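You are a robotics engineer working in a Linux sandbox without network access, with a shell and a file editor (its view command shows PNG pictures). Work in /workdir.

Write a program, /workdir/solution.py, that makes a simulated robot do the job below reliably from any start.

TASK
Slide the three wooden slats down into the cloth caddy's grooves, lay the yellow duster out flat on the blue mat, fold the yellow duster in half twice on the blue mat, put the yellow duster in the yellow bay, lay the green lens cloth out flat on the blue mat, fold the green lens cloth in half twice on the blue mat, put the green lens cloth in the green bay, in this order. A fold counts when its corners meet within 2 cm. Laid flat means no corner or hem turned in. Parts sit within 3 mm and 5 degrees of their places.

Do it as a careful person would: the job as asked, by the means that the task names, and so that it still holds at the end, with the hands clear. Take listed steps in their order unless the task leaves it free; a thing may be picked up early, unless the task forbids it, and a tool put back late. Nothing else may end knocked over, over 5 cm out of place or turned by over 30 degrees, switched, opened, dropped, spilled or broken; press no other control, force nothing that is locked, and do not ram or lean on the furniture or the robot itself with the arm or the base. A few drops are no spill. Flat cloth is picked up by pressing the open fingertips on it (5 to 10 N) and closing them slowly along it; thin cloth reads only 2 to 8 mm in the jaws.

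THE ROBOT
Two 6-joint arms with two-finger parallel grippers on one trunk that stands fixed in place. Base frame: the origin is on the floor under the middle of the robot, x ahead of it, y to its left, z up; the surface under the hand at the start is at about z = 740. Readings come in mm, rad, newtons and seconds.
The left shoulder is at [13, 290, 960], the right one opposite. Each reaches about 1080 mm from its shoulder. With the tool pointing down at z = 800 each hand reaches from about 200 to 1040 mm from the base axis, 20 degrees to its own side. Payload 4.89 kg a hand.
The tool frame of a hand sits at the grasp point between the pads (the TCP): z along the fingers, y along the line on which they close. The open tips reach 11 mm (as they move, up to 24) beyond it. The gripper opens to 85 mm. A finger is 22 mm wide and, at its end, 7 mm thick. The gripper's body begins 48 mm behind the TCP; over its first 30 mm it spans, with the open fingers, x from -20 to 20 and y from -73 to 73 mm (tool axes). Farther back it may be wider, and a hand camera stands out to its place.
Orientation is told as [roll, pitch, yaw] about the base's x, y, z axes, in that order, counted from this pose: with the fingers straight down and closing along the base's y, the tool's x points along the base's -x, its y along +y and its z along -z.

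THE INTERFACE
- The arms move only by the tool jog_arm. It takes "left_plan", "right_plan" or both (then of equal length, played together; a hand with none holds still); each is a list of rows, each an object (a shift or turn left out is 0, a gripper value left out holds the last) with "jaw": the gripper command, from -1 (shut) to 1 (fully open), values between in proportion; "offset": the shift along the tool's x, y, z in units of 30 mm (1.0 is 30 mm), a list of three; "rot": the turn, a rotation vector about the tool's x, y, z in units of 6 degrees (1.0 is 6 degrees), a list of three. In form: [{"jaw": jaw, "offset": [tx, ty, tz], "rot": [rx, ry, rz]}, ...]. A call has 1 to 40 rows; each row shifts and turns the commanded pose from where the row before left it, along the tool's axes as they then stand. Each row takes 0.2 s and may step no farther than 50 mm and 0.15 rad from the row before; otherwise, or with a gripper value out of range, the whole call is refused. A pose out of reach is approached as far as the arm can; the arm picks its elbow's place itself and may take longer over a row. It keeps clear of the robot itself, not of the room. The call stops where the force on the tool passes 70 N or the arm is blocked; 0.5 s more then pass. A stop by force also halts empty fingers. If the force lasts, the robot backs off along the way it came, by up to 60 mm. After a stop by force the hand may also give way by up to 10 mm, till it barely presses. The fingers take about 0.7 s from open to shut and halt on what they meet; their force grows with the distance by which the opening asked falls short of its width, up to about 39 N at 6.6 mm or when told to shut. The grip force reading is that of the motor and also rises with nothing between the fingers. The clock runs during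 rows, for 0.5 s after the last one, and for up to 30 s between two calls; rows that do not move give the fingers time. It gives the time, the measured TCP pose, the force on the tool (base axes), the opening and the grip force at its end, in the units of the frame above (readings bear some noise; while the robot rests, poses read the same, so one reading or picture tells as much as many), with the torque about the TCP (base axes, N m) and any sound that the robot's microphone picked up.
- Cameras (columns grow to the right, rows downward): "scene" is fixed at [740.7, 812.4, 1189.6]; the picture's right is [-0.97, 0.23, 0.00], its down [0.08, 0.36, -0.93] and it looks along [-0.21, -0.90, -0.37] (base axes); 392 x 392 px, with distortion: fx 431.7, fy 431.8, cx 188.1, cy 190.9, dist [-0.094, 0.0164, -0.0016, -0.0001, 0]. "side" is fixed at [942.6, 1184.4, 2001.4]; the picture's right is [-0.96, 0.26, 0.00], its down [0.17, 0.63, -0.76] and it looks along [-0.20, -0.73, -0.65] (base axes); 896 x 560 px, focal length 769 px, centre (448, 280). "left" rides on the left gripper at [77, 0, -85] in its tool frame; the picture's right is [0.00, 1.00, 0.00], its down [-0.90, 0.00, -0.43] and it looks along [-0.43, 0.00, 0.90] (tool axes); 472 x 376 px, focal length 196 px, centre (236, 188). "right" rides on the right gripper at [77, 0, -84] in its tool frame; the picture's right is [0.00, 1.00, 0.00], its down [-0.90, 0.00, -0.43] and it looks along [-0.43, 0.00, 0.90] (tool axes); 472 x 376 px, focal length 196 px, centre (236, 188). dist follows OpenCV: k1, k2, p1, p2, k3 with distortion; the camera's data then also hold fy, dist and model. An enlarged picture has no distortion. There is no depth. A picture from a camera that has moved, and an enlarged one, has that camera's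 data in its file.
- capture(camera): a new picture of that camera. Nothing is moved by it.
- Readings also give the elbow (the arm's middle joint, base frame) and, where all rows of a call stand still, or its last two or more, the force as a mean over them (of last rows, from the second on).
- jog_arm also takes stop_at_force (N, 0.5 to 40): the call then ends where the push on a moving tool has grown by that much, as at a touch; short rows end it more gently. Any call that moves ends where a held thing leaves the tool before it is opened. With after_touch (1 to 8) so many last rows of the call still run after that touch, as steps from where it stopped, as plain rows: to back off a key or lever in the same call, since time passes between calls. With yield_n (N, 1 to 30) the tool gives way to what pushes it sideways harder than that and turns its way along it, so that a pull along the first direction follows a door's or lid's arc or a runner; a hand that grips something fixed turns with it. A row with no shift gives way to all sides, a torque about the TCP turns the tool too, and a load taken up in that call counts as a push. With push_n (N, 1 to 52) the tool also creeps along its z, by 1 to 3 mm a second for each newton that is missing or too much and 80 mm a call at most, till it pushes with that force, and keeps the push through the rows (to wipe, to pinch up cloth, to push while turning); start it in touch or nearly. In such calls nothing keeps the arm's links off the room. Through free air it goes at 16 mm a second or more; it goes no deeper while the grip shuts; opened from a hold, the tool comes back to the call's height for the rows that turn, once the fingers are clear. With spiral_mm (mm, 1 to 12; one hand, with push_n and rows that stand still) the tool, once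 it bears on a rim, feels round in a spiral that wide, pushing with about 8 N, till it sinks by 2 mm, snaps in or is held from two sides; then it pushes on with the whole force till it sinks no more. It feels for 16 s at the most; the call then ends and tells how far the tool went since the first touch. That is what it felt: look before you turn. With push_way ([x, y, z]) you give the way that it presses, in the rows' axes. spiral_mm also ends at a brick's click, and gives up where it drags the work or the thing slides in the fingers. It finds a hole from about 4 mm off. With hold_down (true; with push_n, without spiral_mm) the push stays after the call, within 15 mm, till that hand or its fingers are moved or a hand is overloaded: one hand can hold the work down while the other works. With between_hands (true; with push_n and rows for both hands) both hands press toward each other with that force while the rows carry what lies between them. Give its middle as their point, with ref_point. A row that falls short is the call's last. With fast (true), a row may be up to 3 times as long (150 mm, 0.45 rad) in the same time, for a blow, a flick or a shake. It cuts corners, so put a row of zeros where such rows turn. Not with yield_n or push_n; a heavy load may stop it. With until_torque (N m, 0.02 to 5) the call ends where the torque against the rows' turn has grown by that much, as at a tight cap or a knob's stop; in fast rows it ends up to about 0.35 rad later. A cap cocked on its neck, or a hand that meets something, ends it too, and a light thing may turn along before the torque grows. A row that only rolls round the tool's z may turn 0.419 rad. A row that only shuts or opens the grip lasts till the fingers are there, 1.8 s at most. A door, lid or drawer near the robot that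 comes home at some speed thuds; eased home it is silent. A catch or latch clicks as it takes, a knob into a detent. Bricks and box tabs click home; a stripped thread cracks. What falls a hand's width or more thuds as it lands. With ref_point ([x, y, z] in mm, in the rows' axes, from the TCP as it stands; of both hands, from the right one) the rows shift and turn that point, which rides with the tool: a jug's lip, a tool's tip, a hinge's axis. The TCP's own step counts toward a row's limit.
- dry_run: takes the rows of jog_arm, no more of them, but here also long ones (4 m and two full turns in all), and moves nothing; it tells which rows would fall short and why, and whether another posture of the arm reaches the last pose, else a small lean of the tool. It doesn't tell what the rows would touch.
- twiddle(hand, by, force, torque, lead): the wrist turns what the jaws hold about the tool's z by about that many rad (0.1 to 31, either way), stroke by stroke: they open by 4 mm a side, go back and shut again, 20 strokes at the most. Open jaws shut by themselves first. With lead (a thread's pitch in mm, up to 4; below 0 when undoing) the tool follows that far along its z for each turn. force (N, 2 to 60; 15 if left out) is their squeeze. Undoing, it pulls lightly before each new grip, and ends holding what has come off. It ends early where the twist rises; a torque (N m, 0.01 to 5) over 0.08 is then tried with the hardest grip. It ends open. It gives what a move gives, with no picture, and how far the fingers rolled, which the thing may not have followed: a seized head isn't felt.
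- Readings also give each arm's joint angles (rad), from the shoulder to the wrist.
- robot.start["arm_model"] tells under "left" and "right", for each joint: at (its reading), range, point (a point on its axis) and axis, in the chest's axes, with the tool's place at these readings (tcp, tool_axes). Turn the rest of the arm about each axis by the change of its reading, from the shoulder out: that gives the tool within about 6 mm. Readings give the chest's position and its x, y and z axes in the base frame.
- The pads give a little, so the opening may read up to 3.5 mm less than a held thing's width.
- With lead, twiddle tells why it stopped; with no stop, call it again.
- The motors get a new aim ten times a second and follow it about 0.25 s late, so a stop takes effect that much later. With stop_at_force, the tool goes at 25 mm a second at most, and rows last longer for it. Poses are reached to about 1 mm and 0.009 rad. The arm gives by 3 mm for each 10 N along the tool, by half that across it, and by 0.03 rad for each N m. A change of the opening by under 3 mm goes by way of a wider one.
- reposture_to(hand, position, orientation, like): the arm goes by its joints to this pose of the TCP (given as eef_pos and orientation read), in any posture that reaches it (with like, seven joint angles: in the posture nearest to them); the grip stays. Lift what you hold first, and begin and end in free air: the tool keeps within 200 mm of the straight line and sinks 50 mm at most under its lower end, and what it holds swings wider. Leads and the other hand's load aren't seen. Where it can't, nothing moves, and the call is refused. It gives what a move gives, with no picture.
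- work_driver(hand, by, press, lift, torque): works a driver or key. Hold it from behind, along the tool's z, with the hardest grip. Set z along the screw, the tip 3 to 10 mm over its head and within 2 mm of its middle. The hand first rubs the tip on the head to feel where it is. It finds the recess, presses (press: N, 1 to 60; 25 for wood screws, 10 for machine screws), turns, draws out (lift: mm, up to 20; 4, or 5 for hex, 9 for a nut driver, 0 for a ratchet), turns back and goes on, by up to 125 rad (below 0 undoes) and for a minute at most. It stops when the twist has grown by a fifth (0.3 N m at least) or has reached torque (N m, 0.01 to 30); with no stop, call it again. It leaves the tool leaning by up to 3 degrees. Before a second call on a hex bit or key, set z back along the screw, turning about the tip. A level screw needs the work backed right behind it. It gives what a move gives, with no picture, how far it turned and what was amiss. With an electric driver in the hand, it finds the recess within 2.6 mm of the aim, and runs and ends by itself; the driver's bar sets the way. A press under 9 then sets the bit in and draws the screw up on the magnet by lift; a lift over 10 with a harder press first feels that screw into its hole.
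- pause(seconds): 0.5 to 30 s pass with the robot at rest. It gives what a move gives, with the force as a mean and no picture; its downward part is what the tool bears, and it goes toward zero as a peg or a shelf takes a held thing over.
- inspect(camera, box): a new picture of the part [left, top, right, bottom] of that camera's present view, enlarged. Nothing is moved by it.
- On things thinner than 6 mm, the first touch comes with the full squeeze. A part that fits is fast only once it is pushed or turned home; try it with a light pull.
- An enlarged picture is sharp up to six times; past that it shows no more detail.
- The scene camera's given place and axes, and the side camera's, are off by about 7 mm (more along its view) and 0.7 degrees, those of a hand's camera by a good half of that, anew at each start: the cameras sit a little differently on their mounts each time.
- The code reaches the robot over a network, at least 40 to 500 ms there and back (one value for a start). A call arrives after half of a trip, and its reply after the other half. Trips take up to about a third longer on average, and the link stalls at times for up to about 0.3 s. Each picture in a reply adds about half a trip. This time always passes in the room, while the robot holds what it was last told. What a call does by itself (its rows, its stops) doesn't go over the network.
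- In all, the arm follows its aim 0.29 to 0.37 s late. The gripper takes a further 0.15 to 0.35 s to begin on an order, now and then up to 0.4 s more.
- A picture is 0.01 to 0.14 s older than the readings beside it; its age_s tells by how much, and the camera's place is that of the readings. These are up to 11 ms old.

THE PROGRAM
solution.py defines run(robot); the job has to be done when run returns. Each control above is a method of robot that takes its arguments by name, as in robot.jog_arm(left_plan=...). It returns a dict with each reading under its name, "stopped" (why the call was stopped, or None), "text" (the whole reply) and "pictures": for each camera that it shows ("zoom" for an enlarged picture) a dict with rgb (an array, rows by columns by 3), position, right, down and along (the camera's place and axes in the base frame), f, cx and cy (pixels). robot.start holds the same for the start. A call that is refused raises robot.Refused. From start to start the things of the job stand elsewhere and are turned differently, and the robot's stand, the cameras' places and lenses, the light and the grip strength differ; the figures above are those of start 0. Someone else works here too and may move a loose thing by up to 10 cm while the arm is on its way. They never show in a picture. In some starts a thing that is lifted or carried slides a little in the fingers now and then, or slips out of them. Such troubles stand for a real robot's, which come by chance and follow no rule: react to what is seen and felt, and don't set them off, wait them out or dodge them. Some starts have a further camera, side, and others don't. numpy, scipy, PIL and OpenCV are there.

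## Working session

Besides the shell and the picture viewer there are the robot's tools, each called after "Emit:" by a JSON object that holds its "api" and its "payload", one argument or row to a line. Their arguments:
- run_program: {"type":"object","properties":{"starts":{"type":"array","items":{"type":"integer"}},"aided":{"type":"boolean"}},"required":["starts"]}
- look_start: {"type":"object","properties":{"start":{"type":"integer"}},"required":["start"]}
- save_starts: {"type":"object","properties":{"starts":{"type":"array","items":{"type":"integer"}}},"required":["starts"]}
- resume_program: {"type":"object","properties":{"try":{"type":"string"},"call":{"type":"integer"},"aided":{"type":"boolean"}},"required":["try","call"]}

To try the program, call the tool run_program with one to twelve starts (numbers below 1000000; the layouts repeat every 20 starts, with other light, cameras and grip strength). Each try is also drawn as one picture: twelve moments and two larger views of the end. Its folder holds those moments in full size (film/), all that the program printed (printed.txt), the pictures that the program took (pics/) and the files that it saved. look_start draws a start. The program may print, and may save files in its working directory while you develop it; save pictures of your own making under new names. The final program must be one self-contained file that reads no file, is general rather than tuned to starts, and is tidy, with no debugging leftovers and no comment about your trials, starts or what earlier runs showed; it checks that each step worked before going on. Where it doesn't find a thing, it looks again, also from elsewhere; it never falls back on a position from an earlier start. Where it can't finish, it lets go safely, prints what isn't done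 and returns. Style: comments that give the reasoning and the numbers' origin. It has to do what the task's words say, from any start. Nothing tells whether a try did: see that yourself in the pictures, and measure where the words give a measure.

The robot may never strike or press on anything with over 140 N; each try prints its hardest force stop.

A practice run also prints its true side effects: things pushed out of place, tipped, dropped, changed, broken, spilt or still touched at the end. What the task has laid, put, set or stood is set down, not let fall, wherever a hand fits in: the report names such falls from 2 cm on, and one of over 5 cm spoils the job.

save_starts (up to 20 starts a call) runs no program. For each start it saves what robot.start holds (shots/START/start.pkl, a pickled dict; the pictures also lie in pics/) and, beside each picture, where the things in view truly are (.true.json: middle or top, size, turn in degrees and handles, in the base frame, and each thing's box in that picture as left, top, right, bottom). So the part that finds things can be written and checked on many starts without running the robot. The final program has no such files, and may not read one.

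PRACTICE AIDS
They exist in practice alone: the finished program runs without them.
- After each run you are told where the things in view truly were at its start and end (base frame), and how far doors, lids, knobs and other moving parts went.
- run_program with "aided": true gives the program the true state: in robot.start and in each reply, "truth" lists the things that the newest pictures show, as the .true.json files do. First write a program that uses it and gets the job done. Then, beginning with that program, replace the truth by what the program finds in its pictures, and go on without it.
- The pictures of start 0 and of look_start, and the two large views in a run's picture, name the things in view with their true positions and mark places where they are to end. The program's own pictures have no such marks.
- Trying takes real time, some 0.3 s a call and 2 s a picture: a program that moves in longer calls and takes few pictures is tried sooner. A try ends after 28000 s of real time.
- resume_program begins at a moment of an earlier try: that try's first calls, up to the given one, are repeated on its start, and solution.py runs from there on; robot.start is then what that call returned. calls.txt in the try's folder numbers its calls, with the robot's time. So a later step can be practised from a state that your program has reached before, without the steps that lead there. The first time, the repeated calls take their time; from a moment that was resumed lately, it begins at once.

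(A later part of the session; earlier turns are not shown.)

```bash
cd /workdir; cat src/j_cloth.py
```

```text
# ---------------------------------------------------------------- laying a cloth out

CLOTH_SIDE = 273.0                  # both cloths, as measured on them
SIDE_INSET = HALF_FINGER + 2        # a finger's middle from a hem that it runs along
SHARP = 6.5                         # blur leaves a flat corner up to 5 mm short of where its hems meet
SKIM = 3.5                          # a fingertip this high over the cloth no longer drags it
MOST_LOOKS = 120                    # a cloth is given up after so many looks, each followed by a move


def slope(hold, end, ahead, drop, pitch=0.0):
    """Holds that lay down `drop` mm of hanging cloth behind the hands, which come to rest at `end`.
    The hem is already moving when it meets the mat, so that it trails; the way is longer than the
    cloth, so that the mat draws it out."""
    def above(back, height):
        return hold.but(middle=at(end - back * ahead, TABLE_Z + height))
    last = above(0, 6).but(pitch=pitch * float(np.sign(ahead @ way(hold.angle))))
    return [above(drop + 60, drop + 30), above(drop + 45, drop + 5), above(drop - 10, drop - 32), last]


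def corner_nips(tip, along, inward):
    """At a corner, for holding the hem that leaves it `along`: closing along that hem, or square to it."""
    deep = PINCH_GAP + HEM_STRIP
    return [Nip(tip + deep * along + SIDE_INSET * inward, along, inward), Nip(tip + SIDE_INSET * along + deep * inward, inward)]


def hem_nip(outline, index):
    middle, along, _ = outline.line(index, 1, -12, 12)
    return Nip(middle + (PINCH_GAP + HEM_STRIP) * left_of(along), left_of(along))


class Flattening(ClothHands):
    def __init__(self, site, colour):
        super().__init__(site)
        self.colour = colour
        self.looks = 0
        self.misses = []            # where pinches have failed since the cloth was last moved
        self.near = self.spot = self.free = None
        self.ahead = np.array([-1.0, 0.0])      # the way in which the cloth was last laid down

    def search(self):
        """Finds the cloth roughly, anywhere on the mat, and the place to work on it: one with room
        for it turned any way, as near as may be to where both hands reach best."""
        grid, site = WHOLE_TABLE, self.site
        points = grid.points(TABLE_Z)
        for height in (1120.0, 1200.0):
            mask = (grid.classes(site.survey(height), TABLE_Z + 8) == self.colour) & (site.mat.room(points) > -40)
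            parts = grid.blobs(opened(mask & (site.caddy.distance(points) > 0), 5), 3000)
            self.free = site.free_map(self.colour)
            score = np.minimum(self.free, 215) - 0.25 * np.linalg.norm(points[..., :2] - (570, 60), axis=-1)
            self.spot = grid.xy(np.unravel_index(np.argmax(score), grid.shape))
            note("spot", self.spot, grid.value(self.free, self.spot))  #dev
            if parts:
                self.near = grid.box(parts[0])[0]
                return
        raise Trouble("it isn't in sight on the mat")

    def look(self):
        self.looks += 1
        if self.looks > MOST_LOOKS:
            raise Trouble("it doesn't get any better")
        for height in (420, 420, 500, 420, 500):
            if self.near is None:
                self.search()
            view = self.arms.look_at(at(self.near, TABLE_Z), height)
            outline = find_outline(view, self.colour, self.near, self.site.mat, self.site.caddy)
            self.near = None if outline is None else outline.middle
            if outline is not None and outline.whole:
                keep(outline, colour=self.colour)  #dev
                return outline, Quad(outline)
        raise Trouble("it isn't wholly in sight")

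    def reach(self, outline, nips, hold, path=()):
        """Brings the hands over the nips. Tells whether the cloth is still where it was seen:
        if it has been moved, the mat shows through inside its outline."""
        keep(outline, [p for n in nips.values() for p in n.fingertips()])  #dev
        try:
            self.hover(nips, hold, path)
        except Trouble:
            self.misses += [nip.xy for nip in nips.values()]
            return False
        points = outline.grid.points(CLOTH_Z)[::3, ::3]
        inside = outline.depth[::3, ::3] > 7
        bare = np.zeros(inside.shape, bool)
        for hand in nips:
            view = self.arms.look(hand, fingers=True)
            rgb, seen = view.sample(view.project(points))
            bare |= inside & seen & (colour_classes(rgb) == MAT) & (rgb.max(axis=-1) > 55)
        note("bare", opened(bare, 2).sum() * 9) if opened(bare, 2).any() else None  #dev
        return opened(bare, 2).sum() * (3 * outline.grid.cell) ** 2 < 400

    def take(self, outline, nips, hold, path):
        """Pinches the cloth up. After a miss it is left smooth."""
        if not self.reach(outline, nips, hold, path):
            return False
        if self.pinch():
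            self.misses = []
            return True
        self.misses += [nip.xy for nip in self.missed()]
        self.smooth_out()
        return False

    def risk(self, outline, nip):
        """A fingertip that lands on a fold creases it for good, or keeps the other tip off the cloth."""
        inner, outer = nip.fingertips()
        off_cloth = outline.grid.value(outline.depth, inner) < 6
        rough = max(outline.unevenness(inner, 13), outline.unevenness((inner + outer) / 2, 13))
        return 16 * min(rough, 8) + 200 * off_cloth + 70 * sum(norm(nip.xy - miss) < 15 for miss in self.misses)

    def choices(self, outline, most_hands):
        """Where to take the cloth next, the most promising first, with the length that will hang.
        Under a held stretch of hem the cloth hangs flat, so a corner and the farthest bit of hem
        that can be followed from it bring out the whole edge below that corner. The scores only
        rank: a whole hem, a part of one, a single corner, any point of the rim."""
        found, side = [], CLOTH_SIDE

        def offer(score, nips, drop):
            if len(nips) <= most_hands and (len(nips) == 1 or norm(nips[0].xy - nips[1].xy) > 55):
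                found.append((score - sum(self.risk(outline, nip) for nip in nips), nips, drop))

        def nips_at(corner, sense):
            return enumerate(corner_nips(corner.tip, corner.edges[sense], corner.edges[-sense]))

        for corner, sense in itertools.product(outline.corners, (1, -1)):
            run = outline.smooth_run(corner, sense, side + 20)
            for style, first in nips_at(corner, sense):
                for second in outline.corners:
                    # Two corners less than a side apart along the rim may be the ends of one hem.
                    length = STEP * ((second.index - corner.index) % len(outline.rim))
                    if sense == 1 and 0.55 * side < length < side + 15:
                        score = 400 if length > 0.85 * side and run > length - 20 else 310
                        for other_style, nip in nips_at(second, -1):
                            offer(score - 70 * (corner.doubt + second.doubt) - 25 * (style + other_style), [first, nip], side - 25)
                for length in np.arange(min(run, side) - 16, 75, -15):
                    nip = hem_nip(outline, corner.index + sense * int(length / STEP))
                    offer(40 + min(length, 140) + 0.1 * length - 70 * corner.doubt, [first, nip], math.hypot(side, side - length) - 30)
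                offer(-10 - 70 * corner.doubt, [first], 1.41 * side - 35)
        # Hung up by any other point, the cloth ends in a corner.
        for index in range(0, len(outline.rim), 12):
            nip = hem_nip(outline, index)
            offer(-150 + 0.3 * norm(nip.xy - outline.middle), [nip], 1.2 * side)
        found.sort(key=lambda choice: -choice[0])
        return [(nips, drop) for _, nips, drop in found]

    def has_room(self, hold, half_width):
        """The hem below this hold finds free mat."""
        ends = hold.middle[:2] + np.outer((-1, 0, 1), left_of(way(hold.angle)) * half_width)
        free = WHOLE_TABLE.value(self.free, ends)
        return self.site.caddy.distance(ends).min() > 10 and free.min() > -50 and free[1] > -30

    def lay_path(self, nips, hold, drop, face_down):
        """Up till the cloth hangs free, round to the work place and down. Returns the holds and the way."""
        two = len(nips) == 2
        # Each hand turns so that its bit of edge runs toward the other hand.
        square = hold.but(twist={h: t - wrap(heading(nips[h].inward) - hold.angle, math.pi) for h, t in hold.twist.items()},
                          lean=hold.lean if two else dict.fromkeys(nips, 0.0))
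        forward = np.sign(sum(nip.inward for nip in nips.values()) @ way(hold.angle)) * (1 if face_down else -1)
        angles = (0.0, 0.35, -0.35, 0.7, -0.7) if two else hold.angle + np.radians([0, 45, -45, 90, -90, 135, -135, 180])
        for lean, angle in itertools.product((0.0, 0.15, 0.3), angles):
            ahead = forward * way(angle)
            down = slope(square.but(angle=angle, pitch=-lean * math.cos(angle)), self.spot + ahead * (drop / 2 - 10), ahead, drop)
            up = hold.but(middle=at(hold.middle[:2] + 0.3 * (down[0].middle - hold.middle)[:2] * two, down[0].middle[2]))
            if self.has_room(down[1], CLOTH_SIDE / 2 if two else 60) and self.possible(between([hold, up] + down, 2)):
                return [up] + down, ahead
        return None

    def hang_and_lay(self, outline, choices, face_down=False):
        """Lays the cloth down anew by the first of these grips that the arms allow, or else by the
        best that they allow at all. Tells whether it was laid as asked."""
        plans = ((nips, hold, self.lay_path(nips, hold, drop, face_down)) for wanted, drop in choices[:40]
                 for nips, hold in itertools.islice(self.holds_for(wanted), 5))
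        plan = next((plan for plan in plans if plan[2] is not None), None)
        if plan is None:
            note("NO PLAN")  #dev
            if any(len(nips) == 2 for nips, _ in choices[:40]):
                self.hang_and_lay(outline, self.choices(outline, 1))
                return False
            raise Trouble("it lies out of reach")
        nips, hold, (path, ahead) = plan
        note("lay", face_down, hold.angle, hold.twist, hold.lean, path[2].angle, path[2].pitch)  #dev
        if not self.take(outline, nips, hold, path):
            return False
        self.go(path[:2], speed=200)
        if len(nips) == 2 and self.holding() and not face_down:
            self.stretch(CLOTH_SIDE + 10)
            path = [step.but(span=self.hold.span) for step in path]
        self.go(path[2:], speed=130)
        self.near, self.ahead, held = self.spot, ahead, self.holding()
        note("LOST") if not held else None  #dev
        if face_down or not held:
            self.let_go()
        else:
            self.smooth_out(spread=10 * (len(nips) == 2))
        return held

    def turn_over(self, outline, quad, worst_leads):
        """Cloth keeps a crease, and a hem that is creased downward goes under again whenever it is laid
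        the same way up. Laid face down it opens. As a rule the worst hem trails, to be taken next."""
        faults = quad.hem_gaps + quad.corner_gaps + np.roll(quad.corner_gaps, -1)
        faults += [3 * max(outline.unevenness(quad.hem_middle(k) + 25 * quad.inward[k], 25), 1) for k in range(4)]
        choices = [([Nip(tip + 35 * along + 60 * quad.inward[k], quad.inward[k]) for tip, along in quad.ends(k)], CLOTH_SIDE - 60)
                   for k in (np.argsort(-faults) + (0 if worst_leads else 2)) % 4]
        return self.hang_and_lay(outline, choices, face_down=True)

    def lay_by_last_hem(self, outline, quad):
        """Takes the hem that trailed; at the other end, turning the cloth over has left a flap.
        A corner that stands up is met from inside, which tips it outward."""
        k = quad.hem_toward(-self.ahead)
        gaps = quad.corner_gaps[[k, (k + 1) % 4]]
        if self.misses or abs(quad.sides[k] - CLOTH_SIDE) > 15 or gaps.max() > 45:
            flap = np.max(outline.rim @ self.ahead) - 70
            return self.hang_and_lay(outline, [(nips, drop) for nips, drop in self.choices(outline, 2)
                                               if all(nip.xy @ self.ahead < flap for nip in nips)])
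        ends = [corner_nips(tip, along, quad.inward[k]) for tip, along in quad.ends(k)]
        for nips, gap, (_, along) in zip(ends, gaps, quad.ends(k)):
            for nip in nips:
                nip.swoop = unit(along + quad.inward[k]) * HOVER * (gap > SHARP)
        return self.hang_and_lay(outline, [(list(pair), CLOTH_SIDE - 25) for pair in zip(*ends)])

    def peel(self, outline, quad, k):
        """Opens a doubled cloth: a firm pinch well inside hem k takes the top layer, and the mat keeps the rest."""
        nips = [Nip(tip + 25 * along + 58 * quad.inward[k], quad.inward[k], force=FIRM_N) for tip, along in quad.ends(k)]
        note("OPEN OUT")  #dev
        self.hang_and_lay(outline, [(nips, CLOTH_SIDE - 40), (nips[:1], 1.3 * CLOTH_SIDE)])

    def draw_taut(self, outline, quad, k, tow=(0.0, 0.0)):
        """A fingertip on each corner of hem k draws a wrinkle or a dent out of it, and takes the cloth
        along by `tow`. False if that hem is out of reach."""
        nips = [Nip(tip + 22 * along + 14 * quad.inward[k], quad.inward[k], gap=0.0) for tip, along in quad.ends(k)]
        nips, hold = next(self.holds_for(nips), (None, None))
        note("draw taut", k, tow)  #dev
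        if hold is not None and self.reach(outline, nips, hold):
            self.press(SMOOTH_N)
            self.draw_apart(max(CLOTH_SIDE - quad.sides[k], 0) + 12, tow)
            self.withdraw()
        return hold is not None

    def tip_out(self, outline, quad, k):
        """A creased corner stands up or leans inward, its tip at most twice as far in as its crease.
        Fingertips that pass just over the cloth push it over, then press the crease out."""
        arms, inward, crease = self.arms, unit(quad.middle - quad.corners[k]), quad.corner_gaps[k]
        stroke = crease + 33
        nip = Nip(quad.corners[k] + (crease - 5 + stroke) * inward, inward, gap=12.0)
        end = Nip(nip.xy - stroke * inward, inward, gap=12.0)
        nips, hold = next(((n, h) for n, h in self.holds_for([nip])
                           if self.possible([h.but(middle=at(end.xy, TABLE_Z))], 2 * end.gap)), (None, None))
        note("tip out", k, round(crease), round(outline.unevenness(quad.corners[k] + (crease + 8) * inward, 12), 1), hold and hold.lean)  #dev
        if hold is None or not self.reach(outline, nips, hold):
            return
        hand, = nips
        self.press(2)
        skim = arms.aim[hand].raised(SKIM)
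        arms.move({hand: skim}, speed=20, still=1)
        arms.move({hand: skim.moved(at(-stroke * inward, 0))}, speed=40, still=1)
        shot(arms, hand, "skim", (156, 170, 316, 290))  #dev
        arms.play({hand: [arms.aim[hand]] * 5}, push_n=PINCH_N)
        self.withdraw()

    def lay_flat(self):
        """Works on the cloth till it shows four full sides and four sharp corners. Returns that look."""
        face_down, peeling, tipped = False, True, []
        pulls = stalls = best = corner_turns = 0
        for look in itertools.count():
            outline, quad = self.look()
            share = outline.area / CLOTH_SIDE ** 2
            slack = np.maximum(CLOTH_SIDE - 3 - quad.sides, quad.hem_gaps)
            note("outline", "down" if face_down else "up", round(share, 3), quad.sides, quad.corner_gaps, quad.hem_gaps, round(quad.excess), round(quad.skew))  #dev
            spread = share > 0.87 or share > 0.72 and quad.skew < 14 and quad.excess < 15
            square = share > 0.9 and quad.sides.min() > CLOTH_SIDE - 24 and quad.skew < 8 and quad.excess < 8
            # A tip that merely curls up is a few mm shorter still; it passes if nothing gets it down.
            sharp = quad.corner_gaps.max() < SHARP + np.interp(look, (8, 20), (1.5, 5.0))
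            if square and sharp:
                room = self.site.mat.room(quad.corners)
                hem, tow = int(np.argmax(slack)), np.zeros(2)
                if room.min() < 0:
                    tow = unit(self.spot - quad.corners[np.argmin(room)]) * (20 - room.min())
                    hem = quad.hem_toward(tow)
                elif slack[hem] < 7:
                    note("FLAT")  #dev
                    return outline, quad
                if pulls < 2 and self.draw_taut(outline, quad, hem, tow):
                    pulls += 1
                    continue
            last = quad.hem_toward(-self.ahead)
            in_play = (last, (last + 1) % 4) if face_down else range(4) if square else ()
            blunt = [k for k in in_play if SHARP + 1.5 < quad.corner_gaps[k] < 36
                     and all(norm(quad.corners[k] - done) > 60 for done in tipped)]
            if blunt:
                tipped.append(quad.corners[blunt[0]])
                self.tip_out(outline, quad, blunt[0])
                continue
            pulls, tipped = 0, []
            stalls, best = (0, share) if share > best + 0.03 else (stalls + 1, best)
            # The corners of a neatly doubled cloth are no use; every other time, it is peeled instead.
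            peeling = not peeling and share < 0.56 and outline.area > 0.85 * quad.area
            if face_down:
                face_down = not self.lay_by_last_hem(outline, quad) and 0 < len(self.misses) < 5
            elif peeling:
                self.peel(outline, quad, int(np.argmax(quad.sides + 40 * quad.inward @ self.ahead)))
            elif spread and (share > 0.85 or stalls) and not self.misses:
                # A crumpled corner stays so as long as it is the one that gets pinched.
                only_corners = square and quad.hem_gaps.max() < 12
                corner_turns += only_corners
                face_down = self.turn_over(outline, quad, only_corners and corner_turns % 2 == 0)
                stalls, best = 0, 0.0
            elif stalls > (2 if share < 0.65 else 4):
                # A fold that both hands keep taking along comes undone when it hangs from one point.
                self.hang_and_lay(outline, self.choices(outline, 1))
                stalls, best = 0, 0.0
            else:
                self.hang_and_lay(outline, self.choices(outline, 2))
```

```bash
cd /workdir; ls runs | tail -30 | tr '\n' ' '; echo; cat f2s.py; for b in 035 036 037 038; do for d in runs/*${b}*; do [ -f $d/printed.txt ] && grep -hE "stow |pinched|IN BAY" $d/printed.txt | grep -A2 "stow " | grep -E "pinched|IN BAY" | cut -c1-110 | sed "s|^|$(basename $d) |"; done; done | head -150
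```

```text
036_start30 036_start33 036_start36 036_start37 036_start38 036_start39 037_start41 037_start42 037_start43 037_start45 037_start47 037_start49 037_start50 037_start53 037_start54 037_start56 037_start58 037_start59 038_start60 038_start61 038_start63 038_start64 038_start66 038_start68 038_start69 038_start71 038_start72 038_start75 038_start77 038_start78 
import sys,glob,re
for b in sys.argv[1:]:
  for d in sorted(glob.glob('runs/%s*'%b)):
    L=[l.strip() for l in open(d+'/log.txt') if l.startswith('#')]
    for i,l in enumerate(L):
        if re.search(r' fold (\(|True)',l):
            prev=[x for x in L[:i] if 'folded 1' in x][-1]
            nx=L[i+1:i+7]; pin=[x for x in nx if 'pinched' in x]; f=[x for x in nx if 'folded' in x]; ly=[x for x in nx if 'lying' in x]
            if pin and f: print(d[5:],re.search(r'fold (\(.*?\)|True \d+)',l).group(1),re.search(r'\[.*?\]',prev).group(0),pin[0].split('pinched')[1].replace("'",''),ly and ly[0].split('lying')[1],'F'+f[0].split()[2],re.search(r'\[.*?\]',f[0]).group(0),f[0].split()[-1])
```

```bash
cd /workdir; cat src/d_arms.py; cat mk.sh; cat src/exp24.py; sed -n 1,40p src/a_base.py
```

```text
# ---------------------------------------------------------------- the arms in the room

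# Link sizes in mm, from robot.start["arm_model"]; the two arms are mirror images.
ARM_FOOT = {"left": np.array([60.0, 420.0, 960.0]), "right": np.array([60.0, -420.0, 960.0])}
SIDE = {"left": 1.0, "right": -1.0}
UPPER_ARM, FOREARM, WRIST_ASIDE, WRIST_OUT, WRIST_TO_TCP = 425.0, 392.0, 134.0, 100.0, 242.0
ROLL_LIMIT = 2.85                   # the last joint ends at 2.97 rad
ARM_ROOM = 35.0                     # kept between the arms in free moves
SAFE_Z = 900.0                      # a hand at this height passes over all that is on the table
FREE_SPEED = 240.0                  # about the most that plain rows allow


def other(hand):
    return "right" if hand == "left" else "left"


class Posture:
    """Where an arm's links are when its tool has a given pose (elbow up)."""

    def __init__(self, hand, pose):
        foot, z = ARM_FOOT[hand], pose.axes[:, 2]
        wrist = pose.p - WRIST_TO_TCP * z
        d = (wrist - foot)[:2]
        self.heading = heading(d) + SIDE[hand] * math.asin(min(WRIST_ASIDE / max(norm(d), 1.0), 1.0))
        ahead = at(way(self.heading), 0)
        left = at(left_of(ahead), 0)
        outward = SIDE[hand] * left
        link = unit(np.cross(z, left))
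        knuckle = wrist - WRIST_OUT * link + (WRIST_ASIDE - 7) * outward
        forward, height = (knuckle - foot) @ ahead, knuckle[2] - foot[2]
        span = math.hypot(forward, height)
        bend = math.acos(np.clip((span ** 2 + UPPER_ARM ** 2 - FOREARM ** 2) / (2 * span * UPPER_ARM), -1, 1))
        rise = math.atan2(height, forward) + bend
        elbow = foot + UPPER_ARM * (math.cos(rise) * ahead + math.sin(rise) * UP)
        self.roll = math.atan2(np.cross(link, pose.axes[:, 0]) @ z, -link @ pose.axes[:, 0])
        # Nearly stretched the arm follows badly; folded up, the hand meets the upper arm.
        # Lower than the shoulders, the wrist must also stay ahead of the beam that carries them.
        self.slack = UPPER_ARM + FOREARM - 12 - span
        self.spare = min(self.slack, forward - (150 if height < 120 else 110),
                         max(min(knuckle[0], wrist[0]) - 225, min(knuckle[2], wrist[2]) - 1000))
        camera = pose.p + pose.axes @ np.array([85.0, 0.0, -100.0])
        fingers = 45 * pose.axes[:, 1]
        self.capsules = [(foot - 138 * outward, elbow - 138 * outward, 62), (elbow - 150 * outward, elbow + 10 * outward, 62),
                         (elbow, knuckle, 48), (knuckle + 15 * outward, wrist - WRIST_OUT * link, 48),
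                         (wrist - (WRIST_OUT + 15) * link, wrist, 46), (wrist - 20 * z, pose.p - 95 * z, 46),
                         (camera, pose.p + pose.axes @ np.array([-45.0, 0.0, -130.0]), 30),
                         (pose.p - 65 * z - fingers, pose.p - 65 * z + fingers, 24), (pose.p - 60 * z, pose.p + 15 * z, 16)]

    def balls(self):
        s = np.linspace(0, 1, 9)[:, None]
        return (np.concatenate([a + s * (b - a) for a, b, _ in self.capsules]),
                np.repeat([r for _, _, r in self.capsules], len(s)))

    def gap_to(self, second):
        (p, r), (q, s) = self.balls(), second.balls()
        return float(np.min(np.linalg.norm(p[:, None] - q[None], axis=2) - r[:, None] - s[None]))


class Arms(Rig):
    """Free moves that keep off the wall, the other arm and the wrist's end stop."""

    def __init__(self, robot):
        super().__init__(robot)
        self.mat = None

    def wall_gap(self, posture):
        """A wall rises some 35 mm beyond the mat's right end: the arms stay over the mat."""
        if self.mat is None:
            return math.inf
        points, radii = posture.balls()
        return float(np.min((points[:, :2] - self.mat.middle) @ self.mat.along - radii)) + self.mat.long / 2 + 10

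    def can(self, hand, *poses):
        postures = [Posture(hand, pose) for pose in poses]
        return all(p.spare > 0 and abs(p.roll) < ROLL_LIMIT and self.wall_gap(p) > 0 for p in postures)

    def rest_poses(self, hand):
        places = ((430, 480, 1080), (330, 560, 1180)) if hand == "left" else (
            (430, -310, 1080), (330, -340, 1200), (720, -340, 1120))
        poses = [Pose(p, tool_axes()) for p in places]
        return [pose for pose in poses if self.can(hand, pose)] or poses[:1]

    def best_rest(self, idle, poses):
        """Where the idle hand can wait while the other goes through these poses, and the room left."""
        postures = [Posture(other(idle), pose) for pose in poses]
        rooms = [(rest, min(Posture(idle, rest).gap_to(p) for p in postures)) for rest in self.rest_poses(idle)]
        return max(rooms, key=lambda pair: min(pair[1], 2 * ARM_ROOM))

    def route(self, hand, goal, over):
        """Up to the height `over`, across and down, rolling the way that the wrist allows. A stretched arm
        draws back as it rises, and the way bows outward where it would fold the arm up too far."""
        start = self.aim[hand]
        first = start.at_height(max(start.p[2], over))
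        first = first.moved(min(Posture(hand, first).slack, 0) * unit(at(first.p - ARM_FOOT[hand], 0)))
        last = goal.at_height(max(goal.p[2], over))
        middle = first.toward(last, 0.5)
        rolls = [Posture(hand, pose).roll for pose in (first, last)]
        if abs(rolls[1] - rolls[0]) > 2.0 or norm(rotvec_between(first.axes, last.axes)) > 2.0:
            middle.axes = middle.axes @ turn([0, 0, Posture(hand, middle).roll - sum(rolls) / 2])
        middle = max((middle.moved((bow, 0, 0)) for bow in (0, 60, 120)), key=lambda pose: min(
            0, *(Posture(hand, pose.toward(end, s)).spare for end in (first, last) for s in (0, 0.5))))
        return [first, middle, last, goal]

    def route_gap(self, routes):
        paths = {h: [self.aim[h]] + routes.get(h, [self.aim[h]] * 4) for h in HANDS}
        return min(Posture("left", paths["left"][i].toward(paths["left"][i + 1], s))
                   .gap_to(Posture("right", paths["right"][i].toward(paths["right"][i + 1], s)))
                   for i in range(4) for s in (0.33, 0.67, 1.0))

    def go_home(self):
        """Each hand goes back to its own side, first the one that has more room to do so."""
        routes = {h: self.route(h, self.rest_poses(h)[0], SAFE_Z) for h in HANDS}
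        for hand in sorted(HANDS, key=lambda h: -self.route_gap({h: routes[h]})):
            if self.move({hand: routes[hand]}) and self.aim[hand].p[2] > SAFE_Z - 40:
                self.reading = self.call("reposture_to", hand=hand, position=routes[hand][-1].p.tolist(),
                                         orientation=[0.0, 0.0, 0.0], like=list(self.robot.start[hand + "_joint angles"]))
                self.aim[hand] = self.measured(hand)

    def travel(self, goals, over=SAFE_Z, gaps=None, still=0, aside=False, later=()):
        """Takes hands through free air. A hand that has no goal makes room if it is in the way, or
        if `aside` asks for that; it then also keeps clear of the other hand's `later` poses."""
        for attempt in range(3):
            routes = {h: self.route(h, g, over) for h, g in goals.items()}
            if len(goals) == 1 and (aside or self.route_gap(routes) < ARM_ROOM):
                hand, = goals
                idle = other(hand)
                routes[idle] = self.route(idle, self.best_rest(idle, routes[hand] + list(later))[0], SAFE_Z)
                if self.route_gap(routes) < ARM_ROOM:
                    self.move({idle: routes.pop(idle)}, speed=FREE_SPEED)
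            elif attempt == 0 and self.route_gap(routes) < 0:
                self.go_home()
                continue
            stopped = self.move(routes, speed=FREE_SPEED, gaps=gaps, still=still)
            if not stopped or all(norm(self.aim[h].p - g.p) < 4 for h, g in goals.items()):
                return
            note("TRAVEL STOPPED", stopped)  #dev
            self.go_home()
        raise Trouble("a free move was stopped: " + stopped)

    def view_pose(self, hand, target, height, yaws=(0.0,), aslant=(0.0, 0.0)):
        """A pose from which the point `target` is in the middle of the band that the fingers
        leave free. That middle lies 6 degrees ahead of the tool's z; the camera sits 77 mm
        behind the TCP and 85 mm above it. What is too far or too near is looked at aslant."""
        homeward = unit(ARM_FOOT[hand][:2] - target[:2])
        for slant, yaw, toward in itertools.product((0.0, 0.15, 0.3, 0.45, 0.6), yaws,
                                                    (homeward, -homeward, np.array([0.0, -SIDE[hand]]))):
            axes = tool_axes(yaw, aslant + slant * toward)
            ray = axes @ np.array([-0.105, 0.0, 1.0])
            pose = Pose(target + ray * height / ray[2] - axes @ np.array([77.0, 0.0, -85.0]), axes)
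            if self.can(hand, pose):
                return pose
        return None

    def look_at(self, target, height, hands=HANDS, box=MIDDLE_BOX, **manner):
        """A view of `target` by the nearest of these hands that can get one."""
        for hand in sorted(hands, key=lambda h: norm((target - ARM_FOOT[h])[:2])):
            pose = self.view_pose(hand, target, height, **manner)
            if pose is not None:
                self.travel({hand: pose}, still=1, aside=True)
                return self.look(hand, box)
        raise Trouble("no hand can look there")

    def clear_hands(self):
        """Lowers whatever is still held till it touches down, lets go and takes both hands away."""
        full = [h for h in HANDS if self.gap[h] == 0 and self.opening(h) > 0.6]
        if full:
            self.move({h: self.aim[h].at_height(TABLE_Z + SHUT_TIP) for h in full}, speed=25, stop_at_force=5)
            self.jaws({h: min(self.opening(h) + 20, FULL_OPEN) for h in full})
        self.go_home()
#!/bin/bash
# ./mk.sh expN : dev build; ./mk.sh final : stripped build
cd /workdir/src
if [ "$1" = final ]; then cat [a-k]_*.py | grep -v '#dev$' > ../solution.py
else cat [a-k]_*.py z_trace.py $1.py > ../solution.py; fi
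cd ..; python3 -m py_compile solution.py && python3 lint.py
_run = run
def run(robot):
    CAP[0] = 1500
    _run(robot)
run = guarded(run)
"""Fits three slats into a caddy, then lays out, folds twice and stows two cloths.

All seeing is done with the hand cameras, which are trued up on the caddy's liners. Lengths are in
mm and angles in rad, in the base frame.
"""
import itertools
import math
import re

import cv2
import numpy as np
from scipy import ndimage, optimize
from scipy.spatial.transform import Rotation

HANDS = ("left", "right")
DOWN = np.diag([-1.0, 1.0, -1.0])   # tool axes at orientation [0, 0, 0]
UP = np.array([0.0, 0.0, 1.0])
ROW_S = 0.2                         # a row's duration
FULL_OPEN = 85.0
SLIPPED = "left the tool"           # how the robot tells that a held thing is gone


class Trouble(Exception):
    """A step that can't be finished; the message says what is wrong."""


def unit(v):
    v = np.asarray(v, float)
    return v / max(np.linalg.norm(v), 1e-9)


def norm(v):
    return float(np.linalg.norm(v))


def at(xy, z):
    return np.array([xy[0], xy[1], z], float)


def heading(v):
```

```bash
cd /workdir; for b in 035 036 037 038; do for d in runs/${b}*; do [ -f $d/log.txt ] && grep -hE " stow |pinched|IN BAY" $d/log.txt | grep -A2 " stow " | grep -E "pinched \['(right|left)'\]|IN BAY" | cut -c1-110 | sed "s|^|$(basename $d) |"; done; done | head -170; sed -n 100,220p src/a_base.py
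```

```text
035_start184 #t=483 pinched ['right'] [6.8] [2.1]
035_start184 #t=501 IN BAY 40 1.32 560 [116. 306. 228. 176.] [  6.   7. 147.   5.] [  4. 133. 134.   3.] 39 TRUE d[121 121 
035_start185 #t=434 pinched ['right'] [2.5] [1.7]
035_start185 #t=452 IN BAY 8 1.15 347 [130. 196. 213. 141.] [ 7.  1. 95.  5.] [14. 85. 83.  3.] 34 TRUE d[115 122 140 162 1
035_start186 #t=322 pinched ['right'] [6.7] [4.3]
035_start186 #t=339 IN BAY -8 1.01 0 [131. 141. 139. 133.] [1. 3. 6. 2.] [1. 2. 3. 3.] 4 TRUE d[132 135 137 142 191 195] z[
035_start186 #t=758 pinched ['right'] [3.5] [2.6]
035_start186 #t=776 IN BAY 41 1.26 1625 [152. 184. 119. 287.] [56. 22. 16. 32.] [47. 20. 25. 47.] 29 TRUE d[ 65 108 184 188
035_start188 #t=430 pinched ['right'] [2.0] [2.0]
035_start188 #t=448 IN BAY 6 1.23 99 [142. 131. 221. 182.] [11.  1. 35. 50.] [ 4. 27. 39. 41.] 23 TRUE d[ 95 131 133 176 17
035_start189 #t=358 pinched ['right'] [7.2] [4.1]
035_start189 #t=379 IN BAY -9 0.98 0 [130. 137. 138. 132.] [2. 2. 1. 3.] [2. 1. 2. 4.] 5 TRUE d[128 135 137 138 188 192] z[
035_start190 #t=279 pinched ['right'] [2.2] [2.2]
035_start190 #t=296 IN BAY 42 1.43 1164 [136. 212. 196. 161.] [31. 13.  3.  3.] [26. 10. 12. 28.] 37 TRUE d[ 75 176 200 205
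035_start190 #t=583 pinched ['right'] [2.5] [2.5]
035_start190 #t=601 IN BAY 42 1.15 1742 [109. 229. 194. 203.] [ 18.  11. 106.  14.] [15. 95. 95. 12.] 16 TRUE d[ 55 104 176
035_start191 #t=663 pinched ['right'] [1.8] [1.8]
035_start191 #t=682 IN BAY 39 1.29 1271 [ 87. 318. 225. 223.] [ 22.  24. 144.   4.] [ 21. 126. 133.  16.] 41 TRUE d[ 60 138
035_start192 #t=574 pinched ['right'] [3.8] [3.8]
035_start192 #t=592 IN BAY -10 1.03 0 [125. 138. 163. 133.] [ 1.  1. 17. 11.] [ 1. 15.  7.  9.] 10 TRUE d[131 133 134 139 1
035_start193 #t=300 pinched ['right'] [2.5] [2.0]
035_start193 #t=317 IN BAY 34 1.42 1162 [138. 193. 168. 157.] [23. 14.  1.  0.] [17. 24. 17. 19.] 31 TRUE d[111 163 174 186
035_start194 #t=436 pinched ['right'] [8.0] [7.4]
035_start194 #t=455 IN BAY 29 1.53 1214 [113. 190. 232. 208.] [32.  1. 33.  8.] [28. 26. 21. 26.] 25 TRUE d[ 87 159 190 190
035_start194 #t=806 pinched ['right'] [8.2] [4.9]
037_start42 #t=1229 pinched ['right'] [4.0] [3.4]
037_start42 #t=1246 IN BAY -4 0.99 0 [130. 141. 138. 130.] [1. 2. 8. 4.] [2. 2. 3. 4.] 4 TRUE d[131 136 137 139 190 193] z
037_start43 #t=609 pinched ['right'] [3.3] [3.3]
037_start43 #t=627 IN BAY -9 1.01 0 [129. 138. 147. 133.] [2. 4. 4. 5.] [3. 2. 2. 3.] 6 TRUE d[124 132 139 142 187 192] z[
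037_start45 #t=268 pinched ['right'] [7.3] [4.5]
037_start45 #t=283 IN BAY -7 1.01 55 [131. 140. 140. 133.] [2. 0. 6. 3.] [2. 2. 5. 3.] 4 TRUE d[133 134 138 139 191 193] z
037_start45 #t=501 pinched ['right'] [6.6] [3.8]
037_start45 #t=517 IN BAY -8 1.01 0 [136. 137. 136. 135.] [3. 0. 3. 2.] [4. 2. 2. 3.] 1 TRUE d[132 134 134 137 189 190] z[
037_start47 #t=290 pinched ['right'] [7.2] [3.9]
037_start47 #t=306 IN BAY -10 0.95 356 [142. 135. 133. 130.] [13.  0.  1.  0.] [ 4.  2.  4. 11.] 7 TRUE d[132 135 136 138 
037_start47 #t=538 pinched ['right'] [6.1] [3.9]
037_start47 #t=554 IN BAY -11 1.01 451 [131. 142. 140. 134.] [2. 4. 6. 7.] [2. 5. 4. 2.] 4 TRUE d[128 137 138 138 190 193]
037_start49 #t=740 pinched ['right'] [7.0] [4.0]
037_start49 #t=757 IN BAY -11 1.05 54 [130. 140. 152. 137.] [ 2.  2. 15.  2.] [ 1. 13.  6.  1.] 9 TRUE d[132 135 137 139 1
037_start50 #t=324 pinched ['right'] [7.3] [3.8]
037_start50 #t=344 IN BAY -10 1.01 0 [132. 135. 140. 134.] [2. 2. 3. 5.] [1. 1. 1. 4.] 3 TRUE d[131 137 138 138 192 193] z
037_start50 #t=1027 pinched ['right'] [12.6] [3.9]
037_start50 #t=1046 IN BAY -1 1.0 0 [134. 135. 136. 136.] [2. 1. 3. 3.] [4. 2. 4. 3.] 2 TRUE d[131 134 136 138 189 193] z[
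037_start53 #t=541 pinched ['right'] [6.1] [3.3]
037_start53 #t=558 IN BAY -13 1.01 0 [131. 136. 147. 134.] [3. 1. 9. 3.] [1. 3. 5. 1.] 6 TRUE d[129 132 137 146 192 193] z
037_start53 #t=842 pinched ['right'] [8.4] [4.7]
037_start53 #t=858 IN BAY -3 1.01 0 [134. 135. 138. 138.] [3. 2. 1. 6.] [2. 2. 3. 3.] 3 TRUE d[131 134 139 139 189 194] z[
037_start54 #t=328 pinched ['right'] [6.3] [3.7]
037_start54 #t=346 IN BAY -10 1.0 0 [133. 133. 136. 137.] [2. 1. 1. 2.] [1. 2. 1. 4.] 2 TRUE d[134 134 137 137 191 193] z[
037_start54 #t=619 pinched ['right'] [8.9] [2.9]
037_start54 #t=636 IN BAY -11 1.01 37 [131. 148. 135. 133.] [ 1. 11.  8.  8.] [6. 3. 3. 6.] 5 TRUE d[123 131 134 137 179 1
037_start56 #t=924 pinched ['right'] [7.0] [4.3]
037_start56 #t=944 IN BAY -7 1.0 23 [135. 138. 135. 134.] [4. 2. 7. 2.] [1. 4. 3. 4.] 3 TRUE d[130 138 138 139 193 193] z[
037_start58 #t=1468 pinched ['right'] [6.3] [3.5]
037_start58 #t=1487 IN BAY -16 1.0 61 [133. 135. 137. 135.] [2. 1. 3. 2.] [2. 1. 2. 1.] 1 TRUE d[125 135 137 143 189 193] 
037_start59 #t=457 pinched ['right'] [8.3] [3.7]
037_start59 #t=474 IN BAY 0 1.05 0 [131. 144. 152. 131.] [ 3.  2. 12.  4.] [ 1.  3. 10.  4.] 8 TRUE d[129 133 134 151 192 
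038_start60 #t=319 pinched ['right'] [7.0] [3.7]
038_start60 #t=337 IN BAY -11 1.01 0 [132. 135. 143. 134.] [2. 2. 3. 4.] [2. 2. 1. 3.] 5 TRUE d[132 134 136 137 189 192] z
038_start60 #t=1440 pinched ['right'] [7.3] [3.6]
038_start60 #t=1456 IN BAY -2 0.98 0 [130. 135. 138. 133.] [2. 1. 2. 5.] [1. 4. 3. 3.] 3 TRUE d[132 134 134 136 187 192] z
038_start61 #t=444 pinched ['right'] [6.6] [4.1]
038_start61 #t=462 IN BAY -10 0.99 0 [139. 133. 137. 135.] [9. 2. 3. 2.] [2. 1. 1. 9.] 2 TRUE d[134 135 137 137 190 194] z
038_start61 #t=1286 pinched ['right'] [7.3] [4.8]
038_start61 #t=1304 IN BAY -10 1.03 0 [135. 139. 142. 136.] [3. 3. 7. 1.] [1. 4. 2. 1.] 5 TRUE d[130 137 138 140 191 195] 
038_start63 #t=518 pinched ['right'] [6.0] [3.8]
038_start63 #t=535 IN BAY -9 1.01 48 [130. 141. 144. 132.] [1. 2. 5. 8.] [1. 1. 4. 6.] 7 TRUE d[130 135 137 141 191 193] z
038_start64 #t=854 pinched ['right'] [3.3] [2.8]
038_start64 #t=872 IN BAY -10 1.05 127 [130. 137. 157. 139.] [ 1.  1. 22.  7.] [ 3. 15. 13.  3.] 9 TRUE d[131 136 137 141 
038_start64 #t=1145 pinched ['right'] [9.8] [8.5]
038_start64 #t=1163 IN BAY 42 1.28 1446 [169. 203. 123. 207.] [18. 60.  1.  5.] [50. 53.  9.  9.] 33 TRUE d[ 89 100 178 19
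038_start68 #t=317 pinched ['right'] [8.4] [4.7]
038_start68 #t=336 IN BAY -8 1.01 0 [139. 136. 132. 138.] [6. 1. 1. 2.] [1. 2. 2. 4.] 2 TRUE d[135 135 136 139 191 194] z[
038_start69 #t=508 pinched ['right'] [7.4] [4.8]
038_start69 #t=524 IN BAY -7 1.01 0 [132. 141. 137. 133.] [3. 3. 4. 5.] [1. 1. 4. 4.] 4 TRUE d[132 133 135 145 191 193] z[
038_start69 #t=784 pinched ['right'] [3.4] [2.5]
038_start69 #t=800 IN BAY -10 1.0 49 [131. 137. 141. 139.] [ 1.  5.  2. 12.] [2. 1. 7. 5.] 6 TRUE d[129 136 137 139 190 19
038_start71 #t=993 pinched ['right'] [3.0] [3.0]
038_start71 #t=1011 IN BAY -5 1.03 0 [133. 137. 146. 139.] [ 2.  2. 10. 13.] [3. 8. 7. 6.] 3 TRUE d[130 130 140 140 190 19
038_start71 #t=1359 pinched ['right'] [7.9] [3.6]
038_start71 #t=1378 IN BAY -7 1.0 0 [136. 136. 135. 133.] [4. 2. 3. 0.] [2. 2. 1. 1.] 1 TRUE d[131 136 137 137 190 193] z[
038_start72 #t=477 pinched ['right'] [7.6] [5.2]
038_start72 #t=493 IN BAY 2 1.02 0 [132. 140. 145. 133.] [1. 1. 9. 4.] [1. 3. 3. 3.] 5 TRUE d[130 134 136 139 191 191] z[ 
038_start72 #t=952 pinched ['right'] [9.9] [9.5]
038_start72 #t=968 IN BAY 41 1.11 1687 [138. 178. 108. 198.] [34. 27. 12.  5.] [29. 22.  7. 25.] 15 TRUE d[ 71  93 165 185
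038_start75 #t=581 pinched ['right'] [6.3] [3.6]
038_start75 #t=601 IN BAY -3 1.0 0 [132. 136. 140. 132.] [4. 1. 6. 3.] [1. 2. 4. 3.] 3 TRUE d[132 132 135 144 191 193] z[ 
038_start77 #t=509 pinched ['right'] [7.3] [5.2]
038_start77 #t=528 IN BAY -10 1.0 0 [130. 140. 138. 133.] [1. 2. 5. 4.] [1. 1. 4. 3.] 3 TRUE d[132 136 138 140 191 195] z[
038_start77 #t=860 pinched ['right'] [7.5] [3.4]
038_start77 #t=878 IN BAY -11 0.97 6 [126. 142. 141. 130.] [6. 3. 6. 6.] [5. 2. 1. 4.] 7 TRUE d[122 126 133 135 181 184] z
038_start78 #t=474 pinched ['right'] [8.0] [4.1]
038_start78 #t=492 IN BAY -3 1.01 0 [131. 138. 141. 134.] [2. 1. 8. 4.] [3. 2. 2. 5.] 3 TRUE d[129 134 136 141 190 192] z[
038_start78 #t=823 pinched ['right'] [7.3] [4.2]
038_start78 #t=842 IN BAY -7 1.04 305 [133. 136. 152. 139.] [ 2.  3. 17.  5.] [ 1. 14.  9.  1.] 6 TRUE d[133 135 138 139 1
038_start78 #t=1139 pinched ['right'] [5.7] [3.7]
038_start78 #t=1158 IN BAY -5 1.02 171 [131. 146. 141. 129.] [2. 3. 9. 6.] [1. 4. 6. 5.] 7 TRUE d[129 130 133 136 182 191]
        return self.moved(UP * dz)

    def at_height(self, z):
        return Pose(at(self.p, z), self.axes)

    def toward(self, other, s):
        return Pose(self.p + s * (other.p - self.p),
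                    self.axes @ turn(s * rotvec_between(self.axes, other.axes)))


class Rig:
    """The robot behind absolute poses: keeps the commanded pose of each hand
    and turns paths into rows."""

    def __init__(self, robot):
        self.robot = robot
        self.reading = robot.start
        self.aim = {h: self.measured(h) for h in HANDS}
        self.gap = dict.fromkeys(HANDS, FULL_OPEN)
        self.row = 0                # the row in which the last stopped move ended
        self.mount = {h: np.zeros(6) for h in HANDS}
        self.balance = {h: np.ones(3) for h in HANDS}

    def call(self, control, **arguments):
        try:
            return getattr(self.robot, control)(**arguments)
        except self.robot.Refused as refusal:
            self.aim = {h: self.measured(h) for h in HANDS}
            raise Trouble(f"{control} was refused: {refusal}") from None

    def measured(self, hand):
        r = self.reading
        return Pose(r[hand + "_eef_pos"],
                    Rotation.from_euler("xyz", r[hand + "_orientation"]).as_matrix() @ DOWN)

    def opening(self, hand):
        return self.reading[hand + "_opening"]

    def force(self, hand):
        r = self.reading
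        return np.array(r.get(hand + "_mean force", r[hand + "_wrist_force"]), float)

    def play(self, poses, gaps=None, **options):
        """Runs through one pose (and jaw gap) per row and hand. Returns why it stopped, or None."""
        gaps = gaps or {}
        count = max(len(v) for v in list(poses.values()) + list(gaps.values()))
        for first in range(0, count, 40):
            plans = {}
            for hand in set(poses) | set(gaps):
                rows = []
                for i in range(first, min(first + 40, count)):
                    row, now = {}, self.aim[hand]
                    if hand in poses:
                        nxt = poses[hand][min(i, len(poses[hand]) - 1)]
                        row["offset"] = (now.axes.T @ (nxt.p - now.p) / 30.0).tolist()
                        row["rot"] = (rotvec_between(now.axes, nxt.axes) / math.radians(6)).tolist()
                        self.aim[hand] = nxt
                    if hand in gaps:
                        self.gap[hand] = gaps[hand][min(i, len(gaps[hand]) - 1)]
                        row["jaw"] = float(np.clip(2 * self.gap[hand] / FULL_OPEN - 1, -1, 1))
                    rows.append(row)
                plans[hand + "_plan"] = rows
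            self.reading = self.call("jog_arm", **plans, **options)
            trace(self, plans, options)  #dev
            stopped = self.reading["stopped"]
            if not stopped and "out of reach" in self.reading["text"]:
                stopped = "a pose was out of reach"
            if stopped or "push_n" in options:
                self.aim.update({h: self.measured(h) for h in set(poses) | set(gaps)})
            if stopped:
                row = re.search(r"stopped in row (\d+)", self.reading["text"])
                self.row = first + (int(row.group(1)) if row else len(rows)) - 1
                self.gap.update({h: g[min(self.row, len(g) - 1)] for h, g in gaps.items()})
                return stopped
        return None

    def move(self, goals, speed=200.0, gaps=None, still=0, **options):
        """Each hand in `goals` goes through its list of poses, the hands keeping in step.
        The last rows slow down, since the arm misses its aim in proportion to its speed.
        If a held thing slips, the move goes on; the opening tells of it afterward."""
        paths = {h: [self.aim[h]] + (g if isinstance(g, list) else [g]) for h, g in goals.items()}
        legs = len(next(iter(paths.values()))) - 1
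        step = min(speed * ROW_S, 48.0)     # a row may go 50 mm and turn 0.15 rad
        cost = [max(max(norm(p[i + 1].p - p[i].p) / step,
                        norm(rotvec_between(p[i].axes, p[i + 1].axes)) / 0.145, 1e-6)
                    for p in paths.values()) for i in range(legs)]
        marks = np.concatenate([[0.0], np.cumsum(cost)])
        ease = [0.4, 0.15] if step > 12 else []
        steps = np.array([1.0] * max(1, math.ceil(marks[-1] - sum(ease))) + ease)
        along = np.interp(np.cumsum(steps) / steps.sum() * marks[-1], marks, np.arange(legs + 1))
        legs_at = np.minimum(along.astype(int), legs - 1)
        poses = {h: [p[k].toward(p[k + 1], s - k) for k, s in zip(legs_at, along)] + [p[-1]] * still
                 for h, p in paths.items()}
        stopped = self.play(poses, {h: [g] for h, g in (gaps or {}).items()}, **options)
        if stopped and SLIPPED in stopped:
            return self.move({h: p[min(self.row, len(p) - 1):] for h, p in poses.items()}, speed, gaps, **options)
        return stopped

    def jaws(self, gaps):
        return self.play({}, {h: [g] for h, g in gaps.items()})

    def settle(self, goals, within=1.0, tries=3):
        """Takes out what the hands are off by, in free air."""
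        for _ in range(tries):
            off = [h for h, g in goals.items()
                   if norm(self.measured(h).p - g.p) > within
                   or norm(rotvec_between(self.measured(h).axes, g.axes)) > 0.005 * within]
            if not off:
                return
            for h in off:
                self.aim[h] = self.measured(h)
            self.move({h: goals[h] for h in off}, speed=40)

    def look(self, hand, box=None, fingers=False):
        """A picture of that hand's camera: the part `box` enlarged, or the whole width of it,
        with or without the rows that show the fingers."""
        if box is None:
            picture = self.call("capture", camera=hand)["pictures"][hand]
        else:
            picture = self.call("inspect", camera=hand, box=list(box))["pictures"]["zoom"]
        return View(picture, self.mount[hand], box is None and not fingers, self.balance[hand])
```

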